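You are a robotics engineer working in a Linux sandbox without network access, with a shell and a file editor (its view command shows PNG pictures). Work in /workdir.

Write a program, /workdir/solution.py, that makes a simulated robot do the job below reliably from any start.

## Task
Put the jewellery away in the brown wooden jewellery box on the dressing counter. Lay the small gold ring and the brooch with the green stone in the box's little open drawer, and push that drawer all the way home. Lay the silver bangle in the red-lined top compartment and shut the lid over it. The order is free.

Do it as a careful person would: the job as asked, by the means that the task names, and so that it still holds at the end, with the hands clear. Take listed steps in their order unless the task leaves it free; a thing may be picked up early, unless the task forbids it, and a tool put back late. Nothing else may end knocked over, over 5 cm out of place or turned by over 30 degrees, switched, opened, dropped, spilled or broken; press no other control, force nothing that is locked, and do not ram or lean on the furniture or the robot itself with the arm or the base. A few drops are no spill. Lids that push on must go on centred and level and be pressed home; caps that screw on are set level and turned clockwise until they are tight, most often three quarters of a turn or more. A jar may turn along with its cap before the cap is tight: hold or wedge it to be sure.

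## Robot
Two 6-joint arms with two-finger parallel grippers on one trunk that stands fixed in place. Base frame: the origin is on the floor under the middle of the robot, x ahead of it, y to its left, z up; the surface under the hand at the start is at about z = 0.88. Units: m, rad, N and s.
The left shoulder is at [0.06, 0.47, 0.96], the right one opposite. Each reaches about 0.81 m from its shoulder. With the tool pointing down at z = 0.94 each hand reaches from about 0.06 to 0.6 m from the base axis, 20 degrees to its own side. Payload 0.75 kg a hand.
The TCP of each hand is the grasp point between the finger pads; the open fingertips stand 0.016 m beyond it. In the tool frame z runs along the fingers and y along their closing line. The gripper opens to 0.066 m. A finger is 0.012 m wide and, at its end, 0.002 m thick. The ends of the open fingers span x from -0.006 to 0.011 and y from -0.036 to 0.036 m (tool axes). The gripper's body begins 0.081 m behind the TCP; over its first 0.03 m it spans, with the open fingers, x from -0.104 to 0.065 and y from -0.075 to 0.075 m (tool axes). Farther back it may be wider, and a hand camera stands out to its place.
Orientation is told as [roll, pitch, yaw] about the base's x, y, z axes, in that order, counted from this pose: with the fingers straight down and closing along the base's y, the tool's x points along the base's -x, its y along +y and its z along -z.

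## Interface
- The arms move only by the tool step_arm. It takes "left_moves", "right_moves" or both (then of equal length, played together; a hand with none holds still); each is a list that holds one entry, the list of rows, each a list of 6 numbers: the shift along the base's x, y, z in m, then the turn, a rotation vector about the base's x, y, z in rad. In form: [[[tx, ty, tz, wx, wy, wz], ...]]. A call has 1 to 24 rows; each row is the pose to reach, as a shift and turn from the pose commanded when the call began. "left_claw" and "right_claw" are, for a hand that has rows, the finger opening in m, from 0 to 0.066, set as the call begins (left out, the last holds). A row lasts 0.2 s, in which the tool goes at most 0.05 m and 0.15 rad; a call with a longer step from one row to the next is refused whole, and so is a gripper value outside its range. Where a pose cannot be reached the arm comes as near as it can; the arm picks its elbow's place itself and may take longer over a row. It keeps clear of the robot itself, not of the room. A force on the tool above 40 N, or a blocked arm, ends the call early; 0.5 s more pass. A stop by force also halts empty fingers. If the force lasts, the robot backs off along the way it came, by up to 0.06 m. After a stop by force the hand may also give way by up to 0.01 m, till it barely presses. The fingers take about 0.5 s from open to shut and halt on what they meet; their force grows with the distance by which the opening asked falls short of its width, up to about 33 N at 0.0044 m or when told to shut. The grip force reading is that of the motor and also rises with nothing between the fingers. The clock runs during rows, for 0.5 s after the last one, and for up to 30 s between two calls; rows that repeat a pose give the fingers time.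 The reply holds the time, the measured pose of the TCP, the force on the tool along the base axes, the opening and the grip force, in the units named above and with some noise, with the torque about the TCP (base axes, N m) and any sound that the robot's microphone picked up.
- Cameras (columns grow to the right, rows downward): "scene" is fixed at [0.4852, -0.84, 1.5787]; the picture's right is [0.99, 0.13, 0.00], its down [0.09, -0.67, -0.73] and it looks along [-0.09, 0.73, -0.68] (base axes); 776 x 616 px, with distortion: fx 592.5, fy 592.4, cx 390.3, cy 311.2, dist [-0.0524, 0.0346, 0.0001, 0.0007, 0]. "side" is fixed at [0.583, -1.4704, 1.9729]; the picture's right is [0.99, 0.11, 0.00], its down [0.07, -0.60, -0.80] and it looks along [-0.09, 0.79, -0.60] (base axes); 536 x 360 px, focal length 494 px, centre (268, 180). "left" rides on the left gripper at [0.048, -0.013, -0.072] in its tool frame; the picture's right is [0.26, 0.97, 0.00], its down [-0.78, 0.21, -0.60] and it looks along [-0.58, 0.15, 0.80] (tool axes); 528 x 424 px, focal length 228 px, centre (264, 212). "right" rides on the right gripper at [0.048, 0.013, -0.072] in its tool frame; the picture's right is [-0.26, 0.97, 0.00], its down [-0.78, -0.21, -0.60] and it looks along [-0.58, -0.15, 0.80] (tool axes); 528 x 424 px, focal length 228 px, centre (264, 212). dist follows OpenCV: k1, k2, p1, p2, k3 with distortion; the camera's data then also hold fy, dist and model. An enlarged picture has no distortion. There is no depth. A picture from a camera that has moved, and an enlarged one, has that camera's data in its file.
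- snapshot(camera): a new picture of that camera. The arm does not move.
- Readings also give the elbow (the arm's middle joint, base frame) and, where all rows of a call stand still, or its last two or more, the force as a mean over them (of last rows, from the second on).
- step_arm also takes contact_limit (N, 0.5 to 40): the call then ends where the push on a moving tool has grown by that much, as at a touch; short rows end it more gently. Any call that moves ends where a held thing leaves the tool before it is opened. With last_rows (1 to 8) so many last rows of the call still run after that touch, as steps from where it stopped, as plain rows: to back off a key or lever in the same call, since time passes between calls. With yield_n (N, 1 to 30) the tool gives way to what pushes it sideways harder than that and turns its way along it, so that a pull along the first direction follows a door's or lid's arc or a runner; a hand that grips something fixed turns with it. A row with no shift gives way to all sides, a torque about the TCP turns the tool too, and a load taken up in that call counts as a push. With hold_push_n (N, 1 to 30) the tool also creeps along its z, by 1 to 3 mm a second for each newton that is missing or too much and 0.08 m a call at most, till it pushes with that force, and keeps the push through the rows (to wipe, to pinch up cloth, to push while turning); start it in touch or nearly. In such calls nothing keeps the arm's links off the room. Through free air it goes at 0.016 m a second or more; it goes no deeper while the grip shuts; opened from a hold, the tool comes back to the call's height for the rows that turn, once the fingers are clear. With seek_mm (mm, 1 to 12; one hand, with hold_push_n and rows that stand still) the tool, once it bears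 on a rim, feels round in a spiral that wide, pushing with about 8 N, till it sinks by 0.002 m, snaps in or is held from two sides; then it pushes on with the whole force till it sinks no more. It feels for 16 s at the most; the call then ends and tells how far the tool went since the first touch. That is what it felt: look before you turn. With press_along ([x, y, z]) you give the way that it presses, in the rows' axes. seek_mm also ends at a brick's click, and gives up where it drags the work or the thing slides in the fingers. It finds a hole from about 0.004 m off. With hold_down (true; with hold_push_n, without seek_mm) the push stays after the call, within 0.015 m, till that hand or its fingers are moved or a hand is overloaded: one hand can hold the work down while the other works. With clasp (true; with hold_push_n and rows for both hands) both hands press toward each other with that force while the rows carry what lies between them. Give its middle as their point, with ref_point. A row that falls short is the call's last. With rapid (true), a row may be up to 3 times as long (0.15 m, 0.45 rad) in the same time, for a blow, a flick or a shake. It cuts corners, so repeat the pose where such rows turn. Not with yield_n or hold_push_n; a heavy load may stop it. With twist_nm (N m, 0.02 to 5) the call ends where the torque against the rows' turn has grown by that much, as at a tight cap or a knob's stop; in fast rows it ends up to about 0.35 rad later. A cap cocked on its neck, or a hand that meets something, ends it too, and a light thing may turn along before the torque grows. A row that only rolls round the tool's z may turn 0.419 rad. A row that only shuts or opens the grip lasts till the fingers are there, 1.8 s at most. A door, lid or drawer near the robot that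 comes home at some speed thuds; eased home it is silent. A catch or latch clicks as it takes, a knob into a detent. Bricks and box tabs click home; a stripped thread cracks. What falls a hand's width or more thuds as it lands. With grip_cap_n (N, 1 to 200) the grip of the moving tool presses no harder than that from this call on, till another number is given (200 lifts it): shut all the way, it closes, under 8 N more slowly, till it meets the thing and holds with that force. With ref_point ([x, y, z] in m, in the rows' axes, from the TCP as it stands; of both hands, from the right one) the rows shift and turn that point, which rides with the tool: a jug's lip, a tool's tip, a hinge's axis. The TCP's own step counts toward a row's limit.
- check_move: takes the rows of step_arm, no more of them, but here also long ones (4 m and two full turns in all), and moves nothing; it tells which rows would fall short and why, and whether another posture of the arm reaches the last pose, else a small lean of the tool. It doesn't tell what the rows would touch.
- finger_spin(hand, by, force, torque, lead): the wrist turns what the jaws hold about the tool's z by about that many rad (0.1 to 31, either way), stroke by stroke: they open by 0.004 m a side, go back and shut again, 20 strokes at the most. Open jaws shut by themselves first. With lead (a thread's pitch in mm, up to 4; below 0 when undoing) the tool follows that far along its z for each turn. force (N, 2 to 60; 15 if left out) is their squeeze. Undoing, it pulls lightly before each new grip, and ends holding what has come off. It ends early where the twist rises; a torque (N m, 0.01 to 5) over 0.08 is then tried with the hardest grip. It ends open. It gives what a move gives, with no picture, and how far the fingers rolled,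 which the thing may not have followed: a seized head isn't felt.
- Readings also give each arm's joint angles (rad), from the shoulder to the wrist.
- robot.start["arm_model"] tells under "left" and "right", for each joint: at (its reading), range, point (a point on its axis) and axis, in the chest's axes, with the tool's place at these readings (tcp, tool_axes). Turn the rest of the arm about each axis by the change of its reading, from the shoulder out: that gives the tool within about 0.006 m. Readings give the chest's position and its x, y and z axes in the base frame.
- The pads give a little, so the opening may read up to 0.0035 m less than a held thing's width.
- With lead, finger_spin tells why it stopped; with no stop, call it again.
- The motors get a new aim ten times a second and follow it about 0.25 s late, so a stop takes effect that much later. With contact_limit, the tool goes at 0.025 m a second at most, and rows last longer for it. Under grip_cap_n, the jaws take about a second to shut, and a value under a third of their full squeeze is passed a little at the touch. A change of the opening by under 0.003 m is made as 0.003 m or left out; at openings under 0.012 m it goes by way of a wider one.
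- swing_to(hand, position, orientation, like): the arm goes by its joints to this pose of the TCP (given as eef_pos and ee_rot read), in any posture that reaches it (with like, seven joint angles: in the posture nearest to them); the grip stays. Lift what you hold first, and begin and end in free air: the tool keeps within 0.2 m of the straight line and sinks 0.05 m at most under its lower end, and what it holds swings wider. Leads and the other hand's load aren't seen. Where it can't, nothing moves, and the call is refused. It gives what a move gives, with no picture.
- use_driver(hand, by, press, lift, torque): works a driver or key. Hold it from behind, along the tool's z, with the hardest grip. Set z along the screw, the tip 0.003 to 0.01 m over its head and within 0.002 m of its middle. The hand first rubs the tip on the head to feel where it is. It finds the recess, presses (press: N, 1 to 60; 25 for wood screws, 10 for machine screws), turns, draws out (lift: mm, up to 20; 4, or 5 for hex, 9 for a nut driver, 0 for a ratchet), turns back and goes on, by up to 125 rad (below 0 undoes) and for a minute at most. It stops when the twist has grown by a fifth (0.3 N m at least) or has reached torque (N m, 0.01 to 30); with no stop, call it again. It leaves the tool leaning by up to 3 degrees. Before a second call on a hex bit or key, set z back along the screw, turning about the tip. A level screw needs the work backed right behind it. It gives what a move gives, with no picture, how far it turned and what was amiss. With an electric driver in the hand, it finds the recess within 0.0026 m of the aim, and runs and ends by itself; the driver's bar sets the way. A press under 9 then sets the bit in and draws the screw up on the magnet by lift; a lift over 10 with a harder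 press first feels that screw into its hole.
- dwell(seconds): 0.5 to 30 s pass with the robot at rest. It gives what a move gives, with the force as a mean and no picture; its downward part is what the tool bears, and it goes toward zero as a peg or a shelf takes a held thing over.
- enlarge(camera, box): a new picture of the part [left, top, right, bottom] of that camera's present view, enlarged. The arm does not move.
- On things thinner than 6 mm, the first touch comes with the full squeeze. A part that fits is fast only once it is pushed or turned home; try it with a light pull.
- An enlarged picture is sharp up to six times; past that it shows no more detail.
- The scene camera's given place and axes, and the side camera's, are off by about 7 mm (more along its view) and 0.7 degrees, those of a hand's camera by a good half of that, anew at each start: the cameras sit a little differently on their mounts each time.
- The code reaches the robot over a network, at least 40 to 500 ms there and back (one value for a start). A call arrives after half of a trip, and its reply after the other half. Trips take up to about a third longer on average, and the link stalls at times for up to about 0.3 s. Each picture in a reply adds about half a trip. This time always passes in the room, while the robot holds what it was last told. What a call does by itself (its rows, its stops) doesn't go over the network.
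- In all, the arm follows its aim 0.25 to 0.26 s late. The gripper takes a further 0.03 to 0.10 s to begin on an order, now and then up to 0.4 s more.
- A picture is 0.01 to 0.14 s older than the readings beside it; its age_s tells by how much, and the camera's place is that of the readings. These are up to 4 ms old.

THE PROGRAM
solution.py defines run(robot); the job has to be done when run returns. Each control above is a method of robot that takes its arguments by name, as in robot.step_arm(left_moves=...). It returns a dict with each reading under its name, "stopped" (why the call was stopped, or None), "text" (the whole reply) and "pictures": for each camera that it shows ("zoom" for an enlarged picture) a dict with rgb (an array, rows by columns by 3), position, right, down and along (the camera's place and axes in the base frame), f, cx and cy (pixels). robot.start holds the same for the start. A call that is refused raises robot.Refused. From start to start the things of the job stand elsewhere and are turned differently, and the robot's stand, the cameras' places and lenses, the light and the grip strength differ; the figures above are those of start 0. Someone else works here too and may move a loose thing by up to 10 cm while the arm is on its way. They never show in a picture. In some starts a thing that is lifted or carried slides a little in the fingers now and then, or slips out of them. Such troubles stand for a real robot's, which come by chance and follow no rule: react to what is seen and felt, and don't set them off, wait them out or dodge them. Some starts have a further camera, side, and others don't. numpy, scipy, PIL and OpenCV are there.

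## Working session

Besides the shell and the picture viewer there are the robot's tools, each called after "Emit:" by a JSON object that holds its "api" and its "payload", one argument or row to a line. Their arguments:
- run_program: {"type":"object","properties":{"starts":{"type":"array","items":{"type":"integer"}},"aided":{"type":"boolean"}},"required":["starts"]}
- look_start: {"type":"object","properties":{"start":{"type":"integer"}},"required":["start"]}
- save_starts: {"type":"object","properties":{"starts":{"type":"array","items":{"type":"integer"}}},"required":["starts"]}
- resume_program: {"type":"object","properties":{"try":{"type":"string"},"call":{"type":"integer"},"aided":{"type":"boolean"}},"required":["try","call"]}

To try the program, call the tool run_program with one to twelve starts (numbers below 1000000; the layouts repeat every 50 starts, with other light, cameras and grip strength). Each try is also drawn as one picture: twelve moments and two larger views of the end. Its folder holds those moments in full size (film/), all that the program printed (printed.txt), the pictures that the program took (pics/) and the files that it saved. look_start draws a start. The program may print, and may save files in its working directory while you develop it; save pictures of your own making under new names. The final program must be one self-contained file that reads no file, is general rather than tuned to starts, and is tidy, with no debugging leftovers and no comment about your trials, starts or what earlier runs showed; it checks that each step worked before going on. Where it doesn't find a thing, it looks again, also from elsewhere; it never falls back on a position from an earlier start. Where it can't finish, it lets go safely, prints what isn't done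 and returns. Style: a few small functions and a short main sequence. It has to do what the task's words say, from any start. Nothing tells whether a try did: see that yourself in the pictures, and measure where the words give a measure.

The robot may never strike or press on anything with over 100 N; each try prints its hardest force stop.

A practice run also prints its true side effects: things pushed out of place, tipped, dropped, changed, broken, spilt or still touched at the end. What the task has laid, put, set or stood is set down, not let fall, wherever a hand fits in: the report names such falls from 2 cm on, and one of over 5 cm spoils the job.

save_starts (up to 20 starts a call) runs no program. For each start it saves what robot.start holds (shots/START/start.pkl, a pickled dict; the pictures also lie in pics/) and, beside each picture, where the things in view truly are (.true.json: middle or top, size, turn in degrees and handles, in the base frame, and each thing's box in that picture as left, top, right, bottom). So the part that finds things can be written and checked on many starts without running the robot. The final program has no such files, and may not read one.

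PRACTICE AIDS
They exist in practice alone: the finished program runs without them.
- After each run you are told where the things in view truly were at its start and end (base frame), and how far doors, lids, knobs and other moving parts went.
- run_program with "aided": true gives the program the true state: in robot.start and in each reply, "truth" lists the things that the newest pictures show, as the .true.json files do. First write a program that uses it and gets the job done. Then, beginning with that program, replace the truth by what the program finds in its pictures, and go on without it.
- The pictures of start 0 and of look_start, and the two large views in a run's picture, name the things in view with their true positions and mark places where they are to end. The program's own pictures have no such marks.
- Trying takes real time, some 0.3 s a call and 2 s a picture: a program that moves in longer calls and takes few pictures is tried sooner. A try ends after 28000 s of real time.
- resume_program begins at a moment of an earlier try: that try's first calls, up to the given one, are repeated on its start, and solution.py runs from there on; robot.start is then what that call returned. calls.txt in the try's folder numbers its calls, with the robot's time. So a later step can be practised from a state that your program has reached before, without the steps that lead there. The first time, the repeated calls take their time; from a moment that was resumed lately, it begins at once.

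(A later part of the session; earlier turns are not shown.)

```bash
cd /workdir; cat src/70_plan.py src/80_steps.py
```

```text
# ---------------------------------------------------------------- choosing poses and paths

YAWS, TILTS = np.radians(np.arange(0, 360, 15)), np.radians(np.arange(-45, 46, 7.5))
# The tool's axes by [yaw, roll, pitch]. Without roll the fingers close along a level line.
TURNS = about(2, YAWS)[:, None, None] @ about(0, TILTS)[:, None] @ about(1, TILTS) @ DOWN
LEVEL = TURNS[:, len(TILTS) // 2, None]
# The cost of laying a piece down askew, by the tool's [roll, pitch] and the pitch at which it was taken.
ASKEW = (np.arccos(np.cos(TILTS)[:, None, None] * np.cos(TILTS[:, None] - TILTS)) / 0.24) ** 3
# Angles of the wrist's last joint, one of which a carry passes. Taking and laying cost more the farther they are from it.
SPINS = np.linspace(-2.7, 2.7, 10)
# How much wider than a piece the fingers open to take it and to let it go.
SPARE, RELEASE = 0.012, 0.007
# How far over its goal the tip arrives: on the counter and in the box.
HOVER, HIGH = 0.035, 0.055
RELAY_COST = 4
TOUCHING = 40


def cheapest(costs, what):
    """The index of the least cost, if that is bearable."""
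    if not costs.min() < TOUCHING:
        raise Trouble(f"no hand can {what}")
    return np.unravel_index(costs.argmin(), costs.shape)


def strain(q):
    """The cost of a posture. It grows near the joints' ends, most of all as the elbow straightens."""
    slack = np.minimum(q - LOWEST, HIGHEST - q)
    cost = 2 * (np.maximum(1 - slack / [0.1, 0.1, 0.4, 0.8, 0.2, 0.15], 0) ** 2).sum(-1)
    return np.where(slack.min(-1) >= 0, cost, np.inf)


def crowding(arm, room, q, opening, pitch, spares):
    """For each spare, the cost of lack of room round an arm: none with its margins and that spare, TOUCHING at a touch."""
    points, radii, margins = arm.balls(q, opening, pitch)
    gaps = room.gaps(points, radii)
    return [TOUCHING * np.maximum(1 - (gaps / (margins + spare)).min(-1), 0) ** 3 for spare in spares]


def rate(arm, room, p, R, opening, spare=0.0, rise=HIGH):
    """The cost of poses, by the arm's strain there and a little above, and by lack of room."""
    q = arm.joints(p, R)
    cost = (strain(q) + strain(arm.joints(p + rise * UP, R))) / 2
    possible = np.isfinite(cost)
    cost[possible] += crowding(arm, room, q[possible], opening, 0.007, [spare])[0]
    return cost


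def resting_tip(kind, place, R, middle, askew=0.0):
    """Where the tip is when a piece, held with its middle at that point of the tool, is down on a place."""
    way = (R @ middle[..., None])[..., 0]
    fingers = 0.005 * np.abs(R[..., 2, 0]) + kind.width / 2 * np.abs(R[..., 2, 1])
    way[..., 2] = -np.maximum(kind.half + kind.radius * np.sin(askew) - way[..., 2], fingers)
    return place - way


def grip_points(kind):
    """The ways to hold a piece: its middle in the tool's axes. A bangle may hang out to either side."""
    return np.array([[0, side * kind.offset, -0.0045] for side in ((1, -1) if kind.offset else (1,))])


def rate_holds(arm, room, kind, places, turns, spare):
    """The costs of holding a piece on places, by [place, grip point, yaw, roll, pitch, spin]."""
    p = resting_tip(kind, places[:, None, None, None, None], turns, grip_points(kind)[:, None, None, None])
    R = np.broadcast_to(turns, p.shape + (3,))
    return rate(arm, room, p, R, kind.width + spare)[..., None] + 0.3 * np.abs(arm.joints(p, R)[..., 5:] - SPINS)


def rate_taking(arm, room, kind, places):
    """The costs of taking a piece from places, by [place, grip point, yaw, pitch, spin]."""
    return rate_holds(arm, room, kind, places, LEVEL, SPARE)[:, :, :, 0] + (TILTS[:, None] / 0.5) ** 2


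def rate_laying(arm, room, kind, places):
    """The least costs of laying a piece on any of the places, by [grip point, pitch at which it is taken, spin]."""
    return (rate_holds(arm, room, kind, places, TURNS, RELEASE).min((0, 2))[:, :, :, None] + ASKEW[..., None]).min((1, 2))


def homes(box, kind, laid):
    """The places in the box where a piece may go, given those laid before."""
    if kind is BANGLE:
        return box.world(grid([0], [-0.028, -0.02, 0, 0.02, 0.028], [TOP_FLOOR]))
    across = np.linspace(-0.04, 0.04, 9) if laid.keys() - {BANGLE} else [-0.035, -0.028, 0.028, 0.035]
    places = grid(0.046 + box.drawer / 2 + np.array([0, 0.004]), across, [DRAWER_FLOOR])
    for other in laid.values():
        places = places[norm(places - other) > 0.042]
    return box.world(places)


def is_home(box, kind, place):
    x, y, z = box.local(place)
    if kind is BANGLE:
        return abs(z - TOP_FLOOR) < 0.005 and abs(x) < 0.01 and abs(y) < 0.042
    return abs(z - DRAWER_FLOOR) < 0.005 and x < FRONT + box.drawer - kind.radius and abs(y) < 0.072 - kind.radius


def staging_places(room, arms, loose):
    """Bare spots of the counter that are near to the given arms."""
    places = grid(np.arange(room.front + 0.06, 0.6, 0.025), np.arange(-0.35, 0.36, 0.025), [COUNTER])
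    space = np.min([room.clutter(places) + 0.015, room.box.distance(places + 0.02 * UP)]
                   + [norm(places - place) - 0.03 for place in loose], 0)
    far = np.max([norm(places - arm.base) for arm in arms], 0)
    cost = np.maximum(far, 0.45) - 0.5 * np.minimum(space, 0.1) + 0.02 * room.exposure(places)
    return places[np.argsort(np.where(space > 0.055, cost, 9))[:48:2]]


def choose_grip(arms, room, kind, place, view, places, loose):
    """How to take a piece so that it can be laid on one of the places, if need be by way of the counter.

    Returns the arm, the grip point, the tool's axes, and the spot where it is to be handed on or None.
    """
    rough = snags(view, kind, place, LEVEL[:, 0, 0, :, 1])
    rough = np.array([np.roll(rough, len(YAWS) // 2), rough])
    rough = rough if kind.offset else rough.max(0)
    taking = np.array([rate_taking(arm, room, kind, place[None])[0] + rough[..., None, None] for arm in arms])
    laying = np.array([rate_laying(arm, room, kind, places) for arm in arms])
    spots, onward = [None], laying[None]
    if (taking.min(2) + laying).min() > taking.min() + RELAY_COST:
        stages = staging_places(room, arms, loose)
        if room.box.covered:
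            stages = np.r_[stages, room.box.world(grid([0], [-0.03, 0, 0.03], [LID_TOP]))]
        there = np.array([rate_taking(arm, room, kind, stages).min(2) for arm in arms]).swapaxes(0, 1)
        rest = (there + laying).min((1, 2, 3, 4)) + room.exposure(stages) + RELAY_COST
        spots, onward = spots + list(stages), np.r_[onward, there + rest.reshape(-1, 1, 1, 1, 1)]
    spot, which, side, yaw, pitch, _ = cheapest(taking + onward[:, :, :, None], f"take the {kind.name}")
    return arms[which], grip_points(kind)[side], LEVEL[yaw, 0, pitch], spots[spot]


def choose_laying(arm, room, places):
    """The best of the places for the piece in the hand, the tool's axes there, and how far askew it comes down."""
    load = arm.load
    askew = np.arccos(np.clip(TURNS[..., 2, :] @ load.axes[:, 2], -1, 1))
    R, askew = TURNS[askew < 0.6], askew[askew < 0.6]
    p = resting_tip(load.kind, places[:, None], R, load.middle, askew)
    cost = rate(arm, room, p, np.broadcast_to(R, p.shape + (3,)), load.kind.width + RELEASE) + (askew / 0.24) ** 3
    place, best = cheapest(cost + 0.3 * norm(arm.joints(p, R) - arm.q), f"lay the {load.kind.name} down")
    return places[place], R[best], askew[best]


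def viewpoint(arm, room, target, distances, favourite):
    """Joint angles that show a target above the fingers, if possible from the favourite direction."""
    R = TURNS[::2].reshape(-1, 3, 3)
    sight = R @ arm.lens_axes @ about(0, 0.33) @ UP
    distances = np.array(distances)[:, None]
    p = target - distances[..., None] * sight - R @ arm.lens
    R = np.broadcast_to(R, p.shape + (3,))
    q = arm.joints(p, R)
    cost = rate(arm, room, p, R, OPEN, 0.06, 0) + 8 * norm(sight + favourite) ** 2 + 15 * (distances - distances[0])
    return q[cheapest(cost + 0.4 * norm(q - arm.q), "look there")]


def cheapest_way(costs, start, end):
    """The cells of a lattice of costs that lead from one cell to another at the least sum."""
    steps = grid(*[[-1, 0, 1]] * 3)
    lengths, costs = 0.3 * norm(steps), np.pad(costs, 1, constant_values=np.inf)
    total, way = np.full(costs.shape, np.inf), [np.add(start, 1)]
    total[tuple(np.add(end, 1))] = 0
    for _ in range(sum(costs.shape) + 20):
        total = np.minimum(total, costs + ndimage.grey_erosion(total, structure=-lengths.reshape(3, 3, 3)))
    while total[tuple(way[-1])] > 0:
        way.append(way[-1] + steps[(total[tuple((way[-1] + steps).T)] + lengths + ~steps.any(1)).argmin()])
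    return tuple(np.transpose(way) - 1)


def find_path(arm, room, goal):
    """Joint angles that lead to the goal, bent aside and up to keep clear. A load goes low and well over the counter."""
    def crowded(q):
        tight, narrow = crowding(arm, room, q, arm.opening, 0.028, [0.003, 0.03])
        return 5 * tight + narrow

    if not arm.other.parked:
        room = room.shared_with(arm.other, arm.other.q[None])
    straight = np.linspace(arm.q, goal, 37)
    if not arm.load and crowded(straight).max() < 0.1:
        return straight[1:]
    count = int(max(norm(np.diff(arm.pose(straight)[0], axis=0)).sum() / 0.018, norm((goal - arm.q)[3:]) / 0.13, 8))
    shares = np.arange(-5, count + 6)[:, None] / count
    p = arm.pose(arm.q + shares * (goal - arm.q))[0]
    first, last = p[5], p[-6]
    p[:, 2:] = first[2] + ramp(shares, 0, 1) * (last - first)[2]
    shifts = 0.02 * grid([0], range(-8, 9), range(-4, 11)).reshape(17, 15, 3) @ about(2, np.arctan2(*(last - first)[1::-1])).T
    tips, wrists = p[:, None, None] + shifts, (arm.q + ramp(shares, 0.1, 0.8) * (goal - arm.q))[:, None, None, 3:]
    q = stiff_wristed(tips - arm.base, wrists)
    costs = crowded(q) + np.minimum(0.3 * strain(q), 5 * TOUCHING) + norm(shifts)
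    if arm.load:
        costs += 20 * np.abs(tips[..., 2] - COUNTER - HOVER - 0.01) + room.exposure(tips)
    path = q[cheapest_way(costs, (5, 8, 4), (count + 5, 8, 4))]
    for _ in range(2):
        path[1:-1] = (path[:-2] + 2 * path[1:-1] + path[2:]) / 4
    costs = crowded(path)
    if costs.max() > TOUCHING + max(costs[0], costs[-1]):
        raise Trouble(f"no clear way for the {arm.name} arm")
    return path[1:]

# ---------------------------------------------------------------- handling the pieces

def travel(arm, room, q):
    arm.move(find_path(arm, room, q), 0.6 if arm.load else 1.0, learn=False)


def view_from(arm, room, target, distances, favourite):
    travel(arm, room, viewpoint(arm, room, target, distances, favourite))
    arm.grip(OPEN)
    return arm.look()


def touch_down(arm, p, R):
    """Lower the tip in small steps to the surface near p. Returns where that is."""
    arm.go(p + 0.013 * UP, R)
    for height in np.arange(0.01, -0.025, -0.003):
        before = arm.pose()[0][2] - p[2]
        arm.move([arm.joints(p + height * UP, R)], learn=False)
        reached = arm.pose()[0][2] - p[2]
        if before - reached < 0.0015 and reached - height > (0.0015 if arm.bearing > 0 else 0.007):
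            arm.move([arm.q], learn=False)
            return p + reached * UP
        if reached < -0.015:
            break
    raise Trouble("the fingers met nothing")


def sight(view, kind, place, reach, least):
    """Where a piece rests, near a place and at its height, or None where nothing has the least likeness."""
    found = spot_piece(view, kind, place + kind.half * UP, (reach, reach))
    found = [spot for score, spot in found if score > least and norm((spot - place)[:2]) < reach]
    return found[0] - kind.half * UP if found else None


def check_hold(arm):
    if not arm.load.kind.fits(arm.opening):
        raise Trouble(f"the {arm.load.kind.name} is not in the hand")


def take(arm, room, kind, place, middle, R):
    """Pick a piece up from about a place. The hand follows it by sight all the way down, and feels for the surface."""
    def tip():
        return resting_tip(kind, place, R, middle)

    def follow():
        seen = sight(arm.look(), kind, place, 0.018, 0.22)
        if seen is None:
            raise Trouble(f"the {kind.name} is not where it was")
        return seen

    arm.grip(kind.width + SPARE)
    travel(arm, room, arm.joints(tip() + HOVER * UP, R))
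    place = follow()
    for _ in range(3):
        arm.go(tip() + 0.018 * UP, R, 0.002)
        before, place = place, follow()
        if norm(place - before) < 0.004:
            break
    for _ in range(4):
        place = place + touch_down(arm, tip(), R) - tip()
        seen = sight(arm.look(), kind, place, 0.018, 0.22)
        place = place if seen is None else seen
        off = np.abs((tip() - arm.pose()[0]) @ R)
        if off[0] < 0.003 + 0.1 * kind.offset and off[1] < 0.0045:
            break
        arm.lift(0.016)
    else:
        raise Trouble(f"the fingers do not get round the {kind.name}")
    p, R_now = arm.pose()
    arm.grip(0.0)
    if not kind.fits(arm.opening):
        arm.grip(kind.width + SPARE)
        raise Trouble(f"the fingers missed the {kind.name}")
    arm.load = Load(kind, np.r_[0, middle[1], 0] + (place + kind.half * UP - p) @ R_now * [1, 0, 1], R_now.T)
    arm.lift(HOVER)
    check_hold(arm)


def check_load(arm, view):
    """See how the piece sits in the fingers, in case it has slid."""
    check_hold(arm)
    load = arm.load
    own = replace(view, p=(arm.lens - load.middle) @ load.axes, R=load.axes.T @ arm.lens_axes)
    seen = sight(own, load.kind, -load.kind.half * UP, 0.015, 0.25)
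    if seen is not None:
        load.middle = load.middle + load.axes @ (seen * [1, 1, 0]) * [1, 0, 1]


def let_go(arm):
    width, arm.load = max(arm.load.kind.width, arm.opening), None
    arm.grip(width + RELEASE)
    arm.lift(HIGH)


def set_on_counter(arm, room, places):
    """Set the piece in the hand down on one of the places. Returns that place."""
    place, R, askew = choose_laying(arm, room, places)
    p = resting_tip(arm.load.kind, place, R, arm.load.middle, askew)
    travel(arm, room, arm.joints(p + HOVER * UP, R))
    touch_down(arm, p, R)
    let_go(arm)
    return place


def lay_in_box(arm, room, places):
    """Lower the piece in the hand to one of the places, finding the box anew on the way. Returns that place."""
    place, R, askew = choose_laying(arm, room, places)
    local = room.box.local(place)

    def tip():
        return resting_tip(arm.load.kind, room.box.world(local), R, arm.load.middle, askew)

    travel(arm, room, arm.joints(tip() + HIGH * UP, R))
    for height in (HOVER + 0.005, 0.018):
        view = arm.look()
        check_load(arm, view)
        before, room.box = room.box, arm.see_box(view, room.box)
        if (np.abs(room.box.state - before.state) > [0.02, 0.02, 0.15, 0.01, 0.2]).any():
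            raise Trouble("the box is not as it was")
        arm.go(tip() + height * UP, R, 0.0015)
    arm.go(tip() + 0.006 * UP, R, 0.0025, 2)
    check_hold(arm)
    let_go(arm)
    return room.box.world(local)


# ---------------------------------------------------------------- shutting the box

STRADDLE, RUN_UP = 0.042, 0.007
# Where the drawer may be pushed: on the knob's end, or on its face beside the knob.
PUSH_SPOTS = np.r_[[KNOB_END], grid([FRONT], [-0.055, -0.03, 0.03, 0.055], [0.028])]


def astride_lid(box, angle, across, R):
    """Where the tip is when the lid's edge, at that angle, leans on the front finger: on its very end when nearly shut."""
    edge = box.world(HINGE + np.stack(np.broadcast_arrays(0.1015 * np.cos(angle), across, 0.1015 * np.sin(angle)), -1))
    forth = R[..., 1] * np.sign(R[..., 1] @ box.axes[:, 0])[..., None]
    return edge + np.interp(angle, [0, 0.2], [0.005, 0.012]) * R[..., 2] - STRADDLE / 2 * forth


def choose_lid_hold(arms, room):
    """The arm, the place across the lid and the tool's axes for the whole swing."""
    box, across = room.box, np.array([-0.05, 0, 0.05])[:, None]
    lean, side, pitch = grid(np.radians([15, 22, 30, 37]), [-np.pi / 2, np.pi / 2], TILTS).T
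    R = box.axes @ about(1, lean) @ about(2, side) @ about(1, pitch) @ DOWN
    costs = 15 * np.abs(across) + (pitch / 0.6) ** 2 + ((lean - 0.45) / 0.2) ** 2
    for angle in np.linspace(box.lid, 0.25, 3):
        p = astride_lid(box, angle, across, R)
        costs = costs + np.array([rate(arm, room.having(replace(box, lid=0)), p, np.broadcast_to(R, p.shape + (3,)), STRADDLE)
                                  for arm in arms])
    which, place, best = cheapest(costs, "shut the lid")
    return arms[which], across[place, 0], R[best]


def lower_lid(arm, room, across, R):
    """Swing the lid down between the fingers: the rear one pushes it, and the front one keeps it from falling."""
    box = room.box
    start = astride_lid(box, box.lid - 0.13, across, R)
    arm.grip(STRADDLE)
    travel(arm, room, arm.joints(start - 0.045 * R[:, 2], R))
    arm.go(start - 0.03 * R[:, 2], R)
    arm.go(start, R, tries=2)
    path = [astride_lid(box, angle, across, R) for angle in np.linspace(box.lid - 0.13, 0.015, 14)]
    arm.move([arm.joints(p, R) for p in path], 0.15, learn=False)
    arm.move([arm.joints(path[-1] + 0.012 * box.axes[:, 0], R)], 0.04, learn=False)
    room.box = replace(box, lid=0.0)
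    arm.lift(HOVER)


def at_drawer(box, out, spot, R):
    """Where the tip of the shut fingers is as their side touches a spot of the drawer, when that is so far out."""
    forth = box.axes[:, 0]
    thickness = np.abs(forth @ R) @ [0.008, 0.0055, 0]
    return box.world(spot + [out, 0, 0]) + 0.008 * R[..., 2] + thickness[..., None] * forth


def choose_stroke(arm, room, start, end):
    """The cost of pushing the drawer from so far out to so far, and that stroke: its end, spot, first and last axes."""
    box, spots, R = room.box, PUSH_SPOTS[:None if end else 1, None], TURNS.reshape(-1, 3, 3)
    starts, ends = (rate(arm, room.having(replace(box, drawer=out - KNOB)), at_drawer(box, out, spots, R),
                         np.broadcast_to(R, (len(spots),) + R.shape), 0)
                    + 15 * np.abs(spots[..., 1]) + 2 * (box.axes[:, 0] @ R)[:, 0] ** 2 + 1 + R[:, 2, 2]
                    for out in (start + RUN_UP, end))
    spot = (starts.min(1) + ends.min(1)).argmin()
    last = (ends[spot] + 0.5 * np.minimum(starts[spot], 5)).argmin()
    costs = starts[spot] + (Rotation.from_matrix(R @ R[last].T).magnitude() / 0.4) ** 2
    return costs.min() + ends[spot, last], (end, PUSH_SPOTS[spot], R[costs.argmin()], R[last])


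def choose_hold_down(arm, room):
    """The cost of holding the box down, and how: the point on the shut lid and the tool's axes."""
    spots = grid([-0.028, 0, 0.028], np.linspace(-0.06, 0.06, 5), [LID_TOP])
    toward = np.arctan2(*(room.box.world(0 * UP) - arm.base)[1::-1])
    yaw, lean, spin = grid(toward + np.radians([-40, -20, 0, 20, 40]), np.radians(np.arange(0, 76, 12.5)), YAWS[::3]).T
    R = about(2, yaw) @ about(1, -lean) @ about(2, spin) @ DOWN
    p = room.box.world(spots)[:, None] + 0.005 * np.sin(lean)[:, None] * UP
    costs = rate(arm, room, p + 0.01 * UP, np.broadcast_to(R, p.shape + (3,)), 0) + 0.5 * lean ** 2
    costs += np.abs(spots[:, None]) @ [15, 35, 0]
    spot, best = np.unravel_index(costs.argmin(), costs.shape)
    return costs.min(), (p[spot, best], R[best])


def choose_shutting(arms, room):
    """The arm that pushes the drawer, its strokes, and how the other one holds the box."""
    box, options = room.box, []
    stops = [box.drawer, 0.025, 0] if box.drawer > 0.035 else [box.drawer, 0]
    for arm in arms:
        costs, strokes = zip(*[choose_stroke(arm, room, start, end) for start, end in zip(stops, stops[1:])])
        postures = np.array([arm.joints(at_drawer(box, end, spot, R), R) for end, spot, _, R in strokes])
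        more, hold = choose_hold_down(arm.other, room.shared_with(arm, postures))
        options.append((sum(costs) + more, arm, strokes, hold))
    return options[cheapest(np.array([option[0] for option in options]), "shut the drawer")[0]][1:]


def hold_down(arm, room, p, R):
    """Press the lid home with the shut fingers and keep pressing, so that the box cannot slide."""
    arm.grip(0.0)
    travel(arm, room, arm.joints(p + HOVER * UP, R))
    touch_down(arm, p, R)
    arm.send(np.array([arm.aim] * 12), hold_push_n=14, press_along=[0, 0, -1], hold_down=True)


def press_home(arm, home, R, way):
    """Push on in small steps till the tip falls behind its aim or the force rises, or the tip is well past home."""
    felt = []
    for depth in np.arange(-0.008, 0.017, 0.002):
        arm.move([arm.joints(home + depth * way, R)], learn=False)
        reached = (arm.pose()[0] - home) @ way
        felt.append([depth - reached, -arm.force @ way])
        lag, push = felt[-1] - np.median(felt, 0)
        if reached > 0.006 or lag > 0.007 or reached > -0.004 and (lag > 0.004 or push > 6.5):
            return


def push_drawer(arm, room, end, spot, first, last):
    """Push the drawer in till it is so far out. The last stroke feels for the stop."""
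    def tip(out, R):
        return at_drawer(room.box, out, spot, R)

    arm.grip(0.0)
    travel(arm, room, arm.joints(tip(room.box.drawer + RUN_UP, first) - 0.05 * first[:, 2], first))
    room.box = arm.see_box(arm.look(), room.box)
    outs = np.linspace(room.box.drawer + RUN_UP, max(end, 0.01), 5)
    turns = turn(np.linspace(0, 1, 5)[:, None] * Rotation.from_matrix(last @ first.T).as_rotvec()) @ first
    for back in (0.022, 0):
        arm.go(tip(outs[0], first) - back * first[:, 2], first)
    arm.move([arm.joints(tip(out, R), R) for out, R in zip(outs, turns)], 0.1, learn=False)
    if not end:
        press_home(arm, tip(0, last), last, -room.box.axes[:, 0])
    room.box = replace(room.box, drawer=end)
    arm.move([arm.joints(tip(end + RUN_UP, last) - back * last[:, 2], last) for back in (0, 0.05)], 0.4, learn=False)
```

```bash
cd /workdir; cat src/90_main.py; cat devsol.py tracer.py dev.py; ls runs | tail -30
```

```text
# ---------------------------------------------------------------- the job

PIECES = (BANGLE, BROOCH, RING)


def candidates(view, box, kind, around, taken):
    """Where a piece may lie near a point, on the counter or in or on the box: [(score, place), ...], best first."""
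    found = []
    for height in (0.002, DRAWER_FLOOR, LID_TOP if box.covered else TOP_FLOOR):
        if height < 0.005 or box.distance(around) < 0.1:
            for score, spot in spot_piece(view, kind, np.r_[around[:2], COUNTER + height + kind.half], (0.13, 0.13)):
                rests = abs(box.height_under(spot) - height) < 0.004 and (height > 0.005 or box.distance(spot) > kind.radius - 0.004)
                if rests and all(norm(spot - box.world(other)) > 0.02 for other in taken):
                    found.append((score, spot - kind.half * UP))
    return sorted(found, key=lambda pair: -pair[0])


class Job:
    """What is known: the room, where the loose pieces were last seen, and where in the box the others lie."""

    def __init__(self, robot):
        self.robot, self.arms = robot, [Arm(robot, "right"), Arm(robot, "left")]
        self.arms[0].other, self.arms[1].other = self.arms[::-1]
        self.room, self.loose, self.laid = None, {}, {}

    def park(self, arm):
        if not arm.parked:
            arm.move(find_path(arm, self.room, arm.rest) if self.room else [arm.rest], learn=False)

    def fixed_views(self):
        """Views from the fixed cameras. The arms may hide something, so they are parked now here and now there."""
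        for swing in (PARKED[0], 0.4):
            for arm in self.arms:
                arm.rest[0] = swing * arm.side
                self.park(arm)
            for camera in ("scene", "side"):
                if camera in self.robot.start["pictures"]:
                    yield make_view(self.robot.snapshot(camera=camera)["pictures"][camera])

    def survey(self):
        """Find the box, and at first the counter's edge, with a fixed camera."""
        for view in self.fixed_views():
            if self.room:
                likes = [self.room.box, *self.room.box.variants()]
                fits = [fit_box(view, guess) for like in likes for guess in (like, search_box(view, like, 0.61))]
                box, share = fits[np.argmax([share + 0.05 * (number < 2) for number, (_, share) in enumerate(fits)])]
            else:
                box, share = fit_box(view, search_box(view, Box(0, 0, 0), np.pi))
            if share > 0.45:
                self.room = self.room.having(box) if self.room else Room(view, box)
                return
        raise Trouble("the box is not to be seen")

    def inspect_box(self, arm):
        box = self.room.box
        view = view_from(arm, self.room, box.world([0.05, 0, 0.035]), (0.25, 0.32, 0.39), box.axes @ [0.25, 0, 0.97])
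        self.room.box = arm.see_box(view, box, box.variants())
        return arm.place_view(view, arm.error)

    def use(self, arm):
        """Get the other arm out of the way, and let this one learn where it is."""
        self.park(arm.other)
        if not arm.knows_box:
            self.inspect_box(arm)

    def leads(self, kind):
        """Places worth a close look for a piece: where it was, what the fixed camera takes for jewellery, the rest."""
        if kind in self.loose:
            yield self.loose[kind]
        view, middle = next(self.fixed_views()), np.array([0.47, 0, COUNTER + 0.007])
        found = [pair for other in PIECES if other not in self.laid
                 for pair in spot_piece(view, other, middle, (0.25, 0.65), 0.0015)[:3]]
        yield from (spot for _, spot in sorted(found, key=lambda pair: -pair[0]))
        yield self.room.box.world([0, 0, 0])
        yield from grid(self.room.front + np.array([0.12, 0.28]), [-0.4, -0.2, 0, 0.2, 0.4], [COUNTER])

    def look_at(self, place):
        """The nearer arm, and its view of a place."""
        arm = min(self.arms, key=lambda arm: norm(arm.base - place) + 0.15 * arm.parked)
        self.use(arm)
        if norm(self.room.box.local(place)[:2] - [0.03, 0]) < 0.09:
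            return arm, self.inspect_box(arm)
        toward = (arm.base - place) * [0.5, 0.5, 0] + UP
        return arm, view_from(arm, self.room, place, (0.2, 0.26, 0.34), toward / norm(toward))

    def find(self, kind):
        """Look with a hand till a piece is seen in an enlarged picture, noting others that lie about. Returns the view."""
        visited = []
        for lead in self.leads(kind):
            if any(norm(lead - other) < 0.08 for other in visited[1:]):
                continue
            visited.append(lead)
            arm, view = self.look_at(lead)
            found = {other: candidates(view, self.room.box, other, lead, self.laid.values())
                     for other in PIECES if other not in self.laid}
            seen = {other: pairs[0][1] for other, pairs in found.items() if pairs and pairs[0][0] > 0.7}
            for _, place in found[kind][:3]:
                seen[kind] = sight(arm.look(view.frame(place, kind.radius + 0.025)), kind, place, 0.012, 0.4)
                if seen[kind] is not None:
                    self.loose.update(seen)
                    self.room.flatten(seen)
                    return view
        raise Trouble(f"the {kind.name} is not to be seen")

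    def stow(self, kind):
        """Bring a piece into the box, by way of the counter if need be, and see it lying there."""
        for _ in range(4):
            view, room = self.find(kind), self.room
            if is_home(room.box, kind, self.loose[kind]):
                self.laid[kind] = room.box.local(self.loose.pop(kind))
                return
            others = [place for other, place in self.loose.items() if other is not kind]
            arm, middle, R, spot = choose_grip(self.arms, room, kind, self.loose[kind], view, homes(room.box, kind, self.laid), others)
            self.use(arm)
            take(arm, room, kind, self.loose[kind], middle, R)
            places = homes(room.box, kind, self.laid) if spot is None else spot[None]
            self.loose[kind] = (lay_in_box if places[0, 2] > COUNTER else set_on_counter)(arm, room, places)
        raise Trouble(f"the {kind.name} does not get into the box")

    def shut_lid(self):
        if self.room.box.lid > 0.35:
            arm, *how = choose_lid_hold(self.arms, self.room)
            self.use(arm)
            lower_lid(arm, self.room, *how)
            self.inspect_box(arm)
        if self.room.box.lid > 0.35:
            raise Trouble("the lid is still open")

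    def box_is_shut(self):
        """Look at the drawer and the lid with the hand that is nearer to the box's front."""
        arm = min(self.arms, key=lambda arm: norm(arm.base - self.room.box.world([0.25, 0, 0])))
        self.park(arm.other)
        view, box = self.inspect_box(arm), self.room.box
        if box.drawer < 0.012:
            box.drawer = max(box.drawer, drawer_by_knob(view, box))
        return box.drawer < 0.0025 and box.covered

    def shut_drawer(self):
        """One hand pushes the drawer while the other holds the box down by its lid."""
        if self.box_is_shut():
            return
        for arm in sorted(self.arms, key=lambda arm: arm.parked):
            self.use(arm)
        arm, strokes, hold = choose_shutting(self.arms, self.room)
        self.park(arm)
        hold_down(arm.other, self.room, *hold)
        for stroke in strokes:
            push_drawer(arm, self.room, *stroke)
        arm.other.reset_aim()
        arm.other.lift(HOVER)
        if not self.box_is_shut():
            raise Trouble("the drawer or the lid is not home")

    def back_off(self):
        """Raise the hands, and set down on the counter what one of them still holds."""
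        for arm in self.arms:
            if not arm.parked:
                arm.reset_aim()
                arm.lift(HOVER)
            if arm.load and arm.opening < 0.003:
                self.loose[arm.load.kind], arm.load = np.r_[arm.pose()[0][:2], COUNTER], None
            if arm.load:
                kind = arm.load.kind
                self.loose[kind] = set_on_counter(arm, self.room, staging_places(self.room, [arm], self.loose.values()))

    def attempt(self, step):
        """Do a step, after a trouble again from a fresh look. Tells whether it was done."""
        for number in range(6):
            try:
                if number:
                    self.back_off()
                if number or not self.room:
                    self.survey()
                if number in (2, 4):
                    for arm in self.arms:
                        arm.forget()
                step()
                return True
            except (Trouble, self.robot.Refused) as trouble:
                print(f"Trouble: {trouble}.")
        return False

    def withdraw(self):
        if any(arm.load for arm in self.arms):
            raise Trouble("a hand is not empty")
        for arm in self.arms:
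            self.park(arm)


def run(robot):
    job = Job(robot)
    steps = {"lay the bangle in the top": partial(job.stow, BANGLE),
             "shut the lid": job.shut_lid,
             "lay the brooch in the drawer": partial(job.stow, BROOCH),
             "lay the ring in the drawer": partial(job.stow, RING),
             "shut the drawer": job.shut_drawer}
    for arm in job.arms:
        arm.reset_aim()
    for name in list(steps):
        if not job.attempt(steps[name]):
            break
        del steps[name]
    job.attempt(job.withdraw)
    print("Not done: " + "; ".join(steps) + "." if steps else "The jewellery is put away.")
import sys,shutil,importlib.util,pickle,glob; sys.path.insert(0,'/workdir')
import dev,traceback
def load(path):
    sp=importlib.util.spec_from_file_location('sol',path);m=importlib.util.module_from_spec(sp);sys.modules['sol']=m;sp.loader.exec_module(m);return m
def resume(sol,r):
    """find the checkpoint whose readings are those of robot.start"""
    import os
    lines=[l.split() for l in open('/workdir/resume.txt')]
    run,n=[l for l in lines if l[0].split('_')[1]==os.getcwd().split('_')[-1]][0] if '_start' in os.getcwd() else lines[0]
    if 'clock' not in r.last: r.last={'clock':0}
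    cks=sorted(glob.glob(f'/workdir/runs/{run}/ck_*.pkl'));f=f'/workdir/runs/{run}/ck_{int(n):03d}.pkl';job=pickle.load(open(f,'rb'))
    for o in(job,*job.arms): o.robot=r
    skip=[cks.index(f)];att=job.attempt;reset=sol.Arm.reset_aim;sol.Arm.reset_aim=lambda a:None
    def attempt(self,step):
        skip[0]-=1
        if skip[0]>=0: return True
        sol.Arm.reset_aim=reset;return real(self,step)
    real=sol.Job.attempt;sol.Job.attempt=attempt;cls=sol.Job
    cls.__new__=lambda c,*a:job;cls.__init__=lambda *a:None
def run(robot):
    shutil.copy('/workdir/sol.py','sol_used.py');sol=load('sol_used.py');r=dev.Logged(robot)
    load_trace=importlib.util.spec_from_file_location('tr','/workdir/tracer.py');t=importlib.util.module_from_spec(load_trace);load_trace.loader.exec_module(t)
    t.install(sol,r,open('trace.txt','w'))
    try:
        if robot.start.get('clock',9)>1: resume(sol,r)
        sol.run(r)
    except Exception: print(traceback.format_exc()[-900:])
"""wraps sol's functions to write a trace (dev only)"""
import numpy as np,time,traceback,pickle
def install(sol,r,out):
    np.set_printoptions(precision=1,suppress=True,linewidth=220)
    mm=lambda v:(np.asarray(v)*1e3).round(1)
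    def log(*a): print('%3d %5.1f'%(r.n,r.last['clock']),*a,file=out,flush=True)
    def wrap(o,name,after=None,before=None):
        if not hasattr(o,name): return
        f=getattr(o,name)
        def g(*a,**k):
            if before: before(*a,**k)
            try: v=f(*a,**k)
            except sol.Trouble as t:
                if not hasattr(t,'told'): log('TROUBLE in',name,t);t.told=1
                raise
            if after: after(v,*a,**k)
            return v
        setattr(o,name,g)
    def tr(name):
        t=r.truth.get(name);return '' if not t else ('T',mm(t['centre']),'tilt %s'%t.get('tilt'),t.get('now',''))
    def trbox():
        T=r.truth
        if 'jewellery box' not in T: return ''
        return 'T',mm(T['jewellery box']['centre'][:2]),(T['jewellery box']['yaw']-90)%360,T.get('jewellery box drawer',{}).get('now'),T.get('jewellery box lid',{}).get('now')
    def box(b): return mm([b.x,b.y]),'yaw %.1f drawer %.1f lid %.1f'%(np.degrees(b.yaw)%360,b.drawer*1e3,np.degrees(b.lid))
    def ang(R):
        y,p,x=sol.Rotation.from_matrix(R@sol.DOWN).as_euler('ZXY',degrees=True);return '(yaw %.0f roll %.0f pitch %.0f)'%(y,p,x)
    st={'shares':[],'spots':[]}
    def heard(v,a,*x,**k):
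        for l in r.last['text'].split('\n'):
            if l.startswith('heard'): log('HEARD',l)
    wrap(sol.Arm,'send',heard)
    wrap(sol.Arm,'move',lambda v,a,path,*x,**k:log('    mv',a.name[0],len(path),'tip',mm(a.pose()[0]),'e',mm(a.pose()[0]-a.pose(path[-1])[0]),'F',np.round(r.last[a.name+'_contact_force']),'bear %.1f bend %.2f'%(a.bearing,a.q[2])))
    wrap(sol.Arm,'grip',lambda v,a,w:w or log('    grip',a.opening,r.last[a.name+'_finger_force']))
    wrap(sol.Arm,'see_box',lambda v,a,*x,**k:log('  see_box',a.name[0],st['shares'],'dtip',mm(a.pose()[0]-st['p']),*box(v),*trbox()),lambda a,*x,**k:st.update(p=a.pose()[0],shares=[]))
    wrap(sol,'fit_outline',lambda v,*a,**k:st['shares'].append(round(float(v[2]),2)))
    wrap(sol,'fit_box',lambda v,*a,**k:st.setdefault('sv',[]).append(round(float(v[1]),2)))
    wrap(sol.Job,'survey',lambda v,j:log('survey',*box(j.room.box),st.pop('sv'),*trbox()))
    wrap(sol,'spot_piece',lambda v,*a,**k:st['spots'].extend(v))
    top=lambda:[(round(s,2),mm(p).round().astype(int).tolist()) for s,p in sorted(st['spots'],key=lambda x:-x[0])[:2]]
    clear=lambda *a,**k:st.update(spots=[])
    wrap(sol,'candidates',lambda v,view,b,kind,*a:log('  cand',kind.name,[(round(s,2),mm(p).round().astype(int).tolist()) for s,p in v[:2]],*tr(kind.name)[:2]))
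    wrap(sol,'sight',lambda v,view,kind,place,*a:log('  sight',kind.name,None if v is None else mm(v-place),top()[:1],*tr(kind.name)),clear)
    wrap(sol,'touch_down',lambda v,a,p,*x,**k:log('  touch off',mm(v-p)[2]))
    wrap(sol,'press_home',lambda v,a,p,R,way:log('  pressed',mm((a.pose()[0]-p)@way)))
    wrap(sol,'drawer_by_knob',lambda v,view,b:log('  knob',mm(v),'fit',mm(b.drawer),'cam',mm(b.local(view.p))))
    wrap(sol,'cheapest',lambda v,c,what:c.min()>2.5 and log('  cost',what,'%.1f'%c.min()))
    wrap(sol,'take',lambda v,a,*x:log('took',mm(a.load.middle),a.opening),lambda a,room,kind,place,middle,R:log('TAKE',a.name,kind.name,mm(place),mm(middle[1]),ang(R)))
    wrap(sol,'choose_laying',lambda v,a,room,*x:log('LAY',a.name,mm(v[0]),'local',mm(room.box.local(v[0])),ang(v[1]),'askew %.0f'%np.degrees(v[2])))
    wrap(sol,'push_drawer',None,lambda a,room,end,spot,F,R:log('DRAWER',a.name,end,mm(spot),ang(F),ang(R)))
    wrap(sol,'hold_down',None,lambda a,room,p,R:log('HOLD',a.name,mm(room.box.local(p)),ang(R)))
    wrap(sol,'lower_lid',None,lambda a,room,across,R:log('LID',a.name,across,ang(R)))
    for n in('find_path','lay_in_box','set_on_counter','check_hold'): wrap(sol,n)
    for n in('stow','shut_lid','shut_drawer','find'): wrap(sol.Job,n)
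    def keep(job,*a):
        for o in(job,*job.arms): o.robot=None
        pickle.dump(job,open('ck_%03d.pkl'%r.n,'wb'))
        for o in(job,*job.arms): o.robot=r
    wrap(sol.Job,'attempt',None,keep)
"""development harness: logs every call so a run can be replayed offline"""
import pickle,zlib,time,numpy as np
class Logged:
    def __init__(s,robot):
        s._r=robot;s.start=robot.start;s.Refused=robot.Refused;s._f=open('calls.pkl','wb');s.n=0;s.last=robot.start;s.truth={}
        s._put('start',{},robot.start)
    def _put(s,name,kw,o):
        pickle.dump((name,kw,o),s._f);s._f.flush()
        if isinstance(o,dict):
            if 'clock' in o: s.last=o
            for t in o.get('truth') or []: s.truth[t['name']]=t
    def __getattr__(s,name):
        f=getattr(s._r,name)
        def call(**kw):
            try:o=f(**kw)
            except s.Refused as e:
                s._put(name,kw,str(e));raise
            s.n+=1;s._put(name,kw,o);return o
        return call
def calls(run):
    f=open(f'/workdir/runs/{run}/calls.pkl','rb');out=[]
    while True:
        try:out.append(pickle.load(f))
        except EOFError:return out
class End(BaseException):pass
class Replay:
    class Refused(Exception):pass
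    def __init__(s,run):
        s.c=calls(run);s.start=s.c[0][2];s.n=0;s.last=s.start;s.truth={t['name']:t for t in s.start.get('truth') or []}
    def __getattr__(s,name):
        def call(**kw):
            s.n+=1
            if s.n>=len(s.c) or s.c[s.n][0]!=name: raise End(f'{s.n} {name}')
            o=s.c[s.n][2]
            if isinstance(o,str): raise s.Refused(o)
            if 'clock' in o: s.last=o
            for t in o.get('truth') or []: s.truth[t['name']]=t
            return o
        return call
015_start1
016_start12
016_start2
016_start21
016_start31
016_start32
016_start4
017_start10
017_start11
017_start12
017_start13
017_start19
017_start3
017_start5
017_start6
017_start8
017_start9
018_start12
019_start17
019_start18
019_start20
019_start22
019_start23
019_start24
019_start25
019_start27
019_start30
019_start34
019_start35
019_start37
```

```bash
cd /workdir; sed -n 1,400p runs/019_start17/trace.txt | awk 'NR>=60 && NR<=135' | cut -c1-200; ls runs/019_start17
```

```text
 62 117.0   sight brooch [-0.   0.3  0. ] [(1.0, [494, -342, 885])] T [ 502. -358.  887.] tilt 0 
 62 117.0 TAKE right brooch [ 494.2 -342.2  882. ] 0.0 (yaw 60 roll 0 pitch -15)
 64 125.8     mv r 9 tip [ 497.2 -341.8  921.1] e [ 2.4 -0.6  2.8] F [4. 1. 6.] bear -4.0 bend 1.44
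 65 125.8   sight brooch [ -8.4 -10.7   0. ] [(1.0, [486, -353, 885])] T [ 502. -358.  887.] tilt 0 
 66 127.4     mv r 1 tip [ 488.  -351.1  902.3] e [1.7 0.7 1.1] F [19.  3.  1.] bear -8.7 bend 1.52
 67 127.4   sight brooch [-0.1  0.   0. ] [(1.0, [486, -353, 885])] T [ 502. -358.  887.] tilt 0 
 68 128.8     mv r 1 tip [ 486.9 -351.7  897.1] e [0.6 0.1 0.8] F [4. 1. 7.] bear -4.1 bend 1.53
 69 129.7     mv r 1 tip [ 487.  -351.9  893.6] e [ 0.8 -0.1  0.3] F [4. 2. 7.] bear -3.7 bend 1.54
 70 130.6     mv r 1 tip [ 486.8 -352.   890.5] e [ 0.6 -0.2  0.2] F [3. 2. 7.] bear -3.3 bend 1.54
 71 131.5     mv r 1 tip [ 486.9 -352.1  888.1] e [ 0.7 -0.3  0.8] F [4. 0. 9.] bear -2.3 bend 1.55
 72 132.4     mv r 1 tip [ 487.  -352.1  888. ] e [ 0.8 -0.3  3.7] F [-0.  0. 11.] bear -0.7 bend 1.55
 73 133.2     mv r 1 tip [ 487.4 -352.   887.8] e [ 1.2 -0.2  6.5] F [ 1. -2. 17.] bear 5.1 bend 1.55
 74 134.1     mv r 1 tip [ 487.3 -352.1  887.8] e [-0.1 -0.1 -0. ] F [-4. -1.  7.] bear -3.1 bend 1.55
 74 134.1   touch off 4.5
 75 134.1   sight brooch [-2.4 -2.8  0. ] [(1.0, [483, -356, 890])] T [ 503. -357.  887.] tilt 0 
 76 135.7     mv r 1 tip [ 487.9 -353.3  902.2] e [ 1.  -2.1 -1.7] F [-2. -1. -9.] bear -18.8 bend 1.53
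 77 136.7     mv r 1 tip [ 483.7 -354.8  900.3] e [-0.1 -0.2 -0.5] F [16.  3. -2.] bear -10.4 bend 1.54
 78 137.6     mv r 1 tip [ 485.3 -354.7  900.3] e [ 1.5 -0.1  2.5] F [16.  2.  1.] bear -8.5 bend 1.54
 79 138.5     mv r 1 tip [ 484.7 -354.6  895. ] e [ 0.9 -0.1  0.2] F [4. 0. 6.] bear -5.1 bend 1.54
 80 139.4     mv r 1 tip [ 484.9 -354.9  891.8] e [ 1.1 -0.4  0. ] F [3. 0. 6.] bear -4.7 bend 1.55
 81 140.3     mv r 1 tip [ 485.7 -354.8  889.2] e [ 1.9 -0.2  0.4] F [3. 1. 6.] bear -4.5 bend 1.55
 82 141.2     mv r 1 tip [ 485.5 -355.   887.8] e [ 1.7 -0.4  2. ] F [ 6. -1. 11.] bear 0.4 bend 1.55
 83 142.0     mv r 1 tip [ 485.5 -355.   887.7] e [ 0.   0.  -0.1] F [-8. -1.  6.] bear -5.2 bend 1.55
 83 142.0   touch off 0.0
 84 142.0   sight brooch [-0.1  0.4  0. ] [(1.0, [483, -355, 890])] T [ 503. -357.  887.] tilt 0 
 85 143.7     grip 0.0 24.7
 86 145.8 TROUBLE in take the fingers missed the brooch
 88 148.0     mv r 1 tip [ 484.9 -355.3  922.8] e [ 0.1 -0.6 -0.4] F [ -2.   1. -10.] bear -19.2 bend 1.49
 89 152.3     mv r 28 tip [ 151.3 -589.4 1089.2] e [-1.2  3.5  2.9] F [ 5. -4.  8.] bear -27.5 bend 1.85
 90 152.3 survey [267.6  97.9] yaw 286.0 drawer 60.0 lid 0.0 [0.94, 0.02, 0.73, 0.03, 0.16, 0.05, 0.71, 0.03, 0.2, 0.04, 0.66, 0.03, 0.2, 0.04, 0.67, 0.03, 0.3, 0.04, 0.94, 0.02, 0.39, 0.04] T [272.  
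 91 163.4     mv r 36 tip [ 467.5 -368.3 1040.7] e [-0.8 -1.4  0.2] F [-17.  -1.  -7.] bear -14.3 bend 1.18
 93 165.6   cand brooch [(1.0, [519, -355, 882])] T [ 521. -369.  887.]
 93 165.6   cand ring [(0.98, [541, -395, 882]), (0.14, [525, -359, 882])] T [ 543. -409.  887.]
 94 165.6   sight brooch [-0.7  0.1  0. ] [(1.0, [519, -355, 885])] T [ 521. -369.  887.] tilt 0 
 94 165.6 TAKE right brooch [ 518.6 -354.6  882. ] 0.0 (yaw -135 roll 0 pitch 15)
 96 175.3     mv r 14 tip [ 520.7 -354.3  922. ] e [ 1.3 -0.5  3.7] F [-10.  -2.  -1.] bear -11.2 bend 1.41
 97 175.3   sight brooch [  6.2 -12.1   0. ] [(0.97, [525, -367, 885])] T [ 521. -369.  887.] tilt 0 
 98 176.7     mv r 1 tip [ 524.9 -364.9  902.1] e [-0.7  1.   0.8] F [3. 1. 6.] bear -4.0 bend 1.42
 99 176.7   sight brooch [ 0.1 -1.   0. ] [(0.96, [525, -368, 885])] T [ 521. -369.  887.] tilt 0 
100 177.9     mv r 1 tip [ 525.7 -366.9  896.6] e [-0.   0.   0.3] F [3. 2. 6.] bear -4.5 bend 1.43
101 178.8     mv r 1 tip [ 525.8 -367.5  893.5] e [ 0.1 -0.6  0.2] F [2. 1. 5.] bear -4.6 bend 1.43
102 179.7     mv r 1 tip [ 526.4 -367.   890.4] e [ 0.7 -0.1  0.1] F [4. 2. 6.] bear -3.7 bend 1.44
103 180.6     mv r 1 tip [ 526.5 -367.8  887.7] e [ 0.8 -1.   0.4] F [4. 1. 7.] bear -3.2 bend 1.44
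104 181.5     mv r 1 tip [ 526.8 -368.   884.9] e [ 1.2 -1.1  0.7] F [3. 0. 6.] bear -4.0 bend 1.44
105 182.3     mv r 1 tip [ 527.1 -367.5  883.4] e [ 1.4 -0.6  2.1] F [2. 0. 8.] bear -2.6 bend 1.45
106 183.2     mv r 1 tip [ 527.6 -367.2  883. ] e [ 2.  -0.3  4.7] F [ 5. -0. 12.] bear 1.7 bend 1.45
107 184.1     mv r 1 tip [ 527.5 -367.2  883. ] e [-0.1  0.  -0. ] F [-10.  -0.   4.] bear -6.3 bend 1.45
107 184.1   touch off -0.3
108 184.1   sight brooch [2.3 1.4 0. ] [(0.78, [527, -366, 885])] T [ 522. -368.  887.] tilt 0 
109 185.7     grip 0.0 25.2
110 187.8 TROUBLE in take the fingers missed the brooch
112 190.0     mv r 1 tip [ 529.5 -369.5  916.7] e [ 0.8 -1.2 -1.7] F [-1. -0. -9.] bear -17.6 bend 1.39
113 194.6     mv r 29 tip [ 150.7 -591.4 1090.7] e [-1.8  1.5  4.4] F [ 6. -5.  7.] bear -27.8 bend 1.85
114 194.6 survey [267.5  97.8] yaw 286.0 drawer 60.0 lid 0.0 [0.95, 0.03, 0.74, 0.02, 0.16, 0.04, 0.74, 0.01, 0.2, 0.06, 0.67, 0.03, 0.2, 0.05, 0.68, 0.03, 0.31, 0.03, 0.95, 0.03, 0.39, 0.04] T [272. 
115 207.9     mv r 36 tip [ 311.8   -2.7 1054.6] e [ 2. -1. -1.] F [-16. -19.  -9.] bear -12.4 bend 0.76
117 209.4   see_box r [0.93] dtip [ -4.3   5.9 -13.8] [267.6  97.7] yaw 286.1 drawer 60.0 lid 0.0 T [272.  87.] 286.0 0.06 -0.0
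118 213.3     mv r 36 tip [ 484.4 -385.7 1039.3] e [-0.6  1.1  1.7] F [17. -1.  5.] bear -10.3 bend 1.39
120 214.3   cand brooch [(0.99, [521, -357, 882])] T [ 520. -365.  887.]
120 214.3   cand ring [(0.98, [544, -401, 882]), (0.15, [521, -350, 882])] T [ 543. -409.  887.]
121 214.3   sight brooch [-0.2 -0.   0. ] [(1.0, [521, -357, 885])] T [ 520. -365.  887.] tilt 0 
121 214.3 TAKE right brooch [ 520.7 -356.6  882. ] 0.0 (yaw -135 roll 0 pitch 15)
123 223.0     mv r 8 tip [ 519.8 -355.4  919. ] e [-1.7  0.3  0.7] F [-16.  -2.  -2.] bear -13.2 bend 1.42
124 223.0   sight brooch [ 1.4 -7.1  0. ] [(0.99, [522, -364, 885])] T [ 520. -365.  887.] tilt 0 
125 224.4     mv r 1 tip [ 522.8 -363.   901.2] e [-0.1 -0.1 -0.1] F [4. 2. 7.] bear -3.4 bend 1.45
126 224.4   sight brooch [ 0.3 -1.2  0. ] [(0.99, [522, -365, 885])] T [ 520. -365.  887.] tilt 0 
127 225.7     mv r 1 tip [ 522.9 -363.5  896. ] e [-0.3  0.5 -0.3] F [4. 1. 7.] bear -3.1 bend 1.45
128 226.5     mv r 1 tip [ 522.7 -363.7  891.4] e [-0.5  0.3 -1.9] F [-4.  1.  2.] bear -7.3 bend 1.46
129 227.4     mv r 1 tip [ 523.3 -364.4  889.8] e [ 0.  -0.3 -0.4] F [4. 2. 6.] bear -4.0 bend 1.45
130 228.3     mv r 1 tip [ 523.3 -364.4  887.5] e [ 0.1 -0.3  0.2] F [4. 1. 8.] bear -1.7 bend 1.46
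131 229.2     mv r 1 tip [ 523.  -364.4  884.9] e [-0.2 -0.4  0.6] F [4. 0. 6.] bear -3.3 bend 1.46
132 230.1     mv r 1 tip [ 523.  -364.7  881.8] e [-0.3 -0.6  0.5] F [4. 1. 6.] bear -3.3 bend 1.47
133 231.0     mv r 1 tip [ 523.7 -364.2  881.5] e [ 0.5 -0.1  3.2] F [ 5.  0. 10.] bear 0.3 bend 1.47
134 231.9     mv r 1 tip [ 523.7 -364.2  881.4] e [ 0.  -0.  -0.1] F [-4. -1.  6.] bear -4.0 bend 1.47
134 231.9   touch off -1.8
135 231.9   sight brooch [2.  1.1 0. ] [(0.78, [524, -364, 883])] T [ 521. -365.  887.] tilt 0 
136 233.9     grip 0.0 24.8
__pycache__
calls.pkl
calls.txt
ck_002.pkl
ck_047.pkl
ck_058.pkl
ck_228.pkl
film
film.png
pics
printed.txt
sol_used.py
solution.py
trace.txt
```

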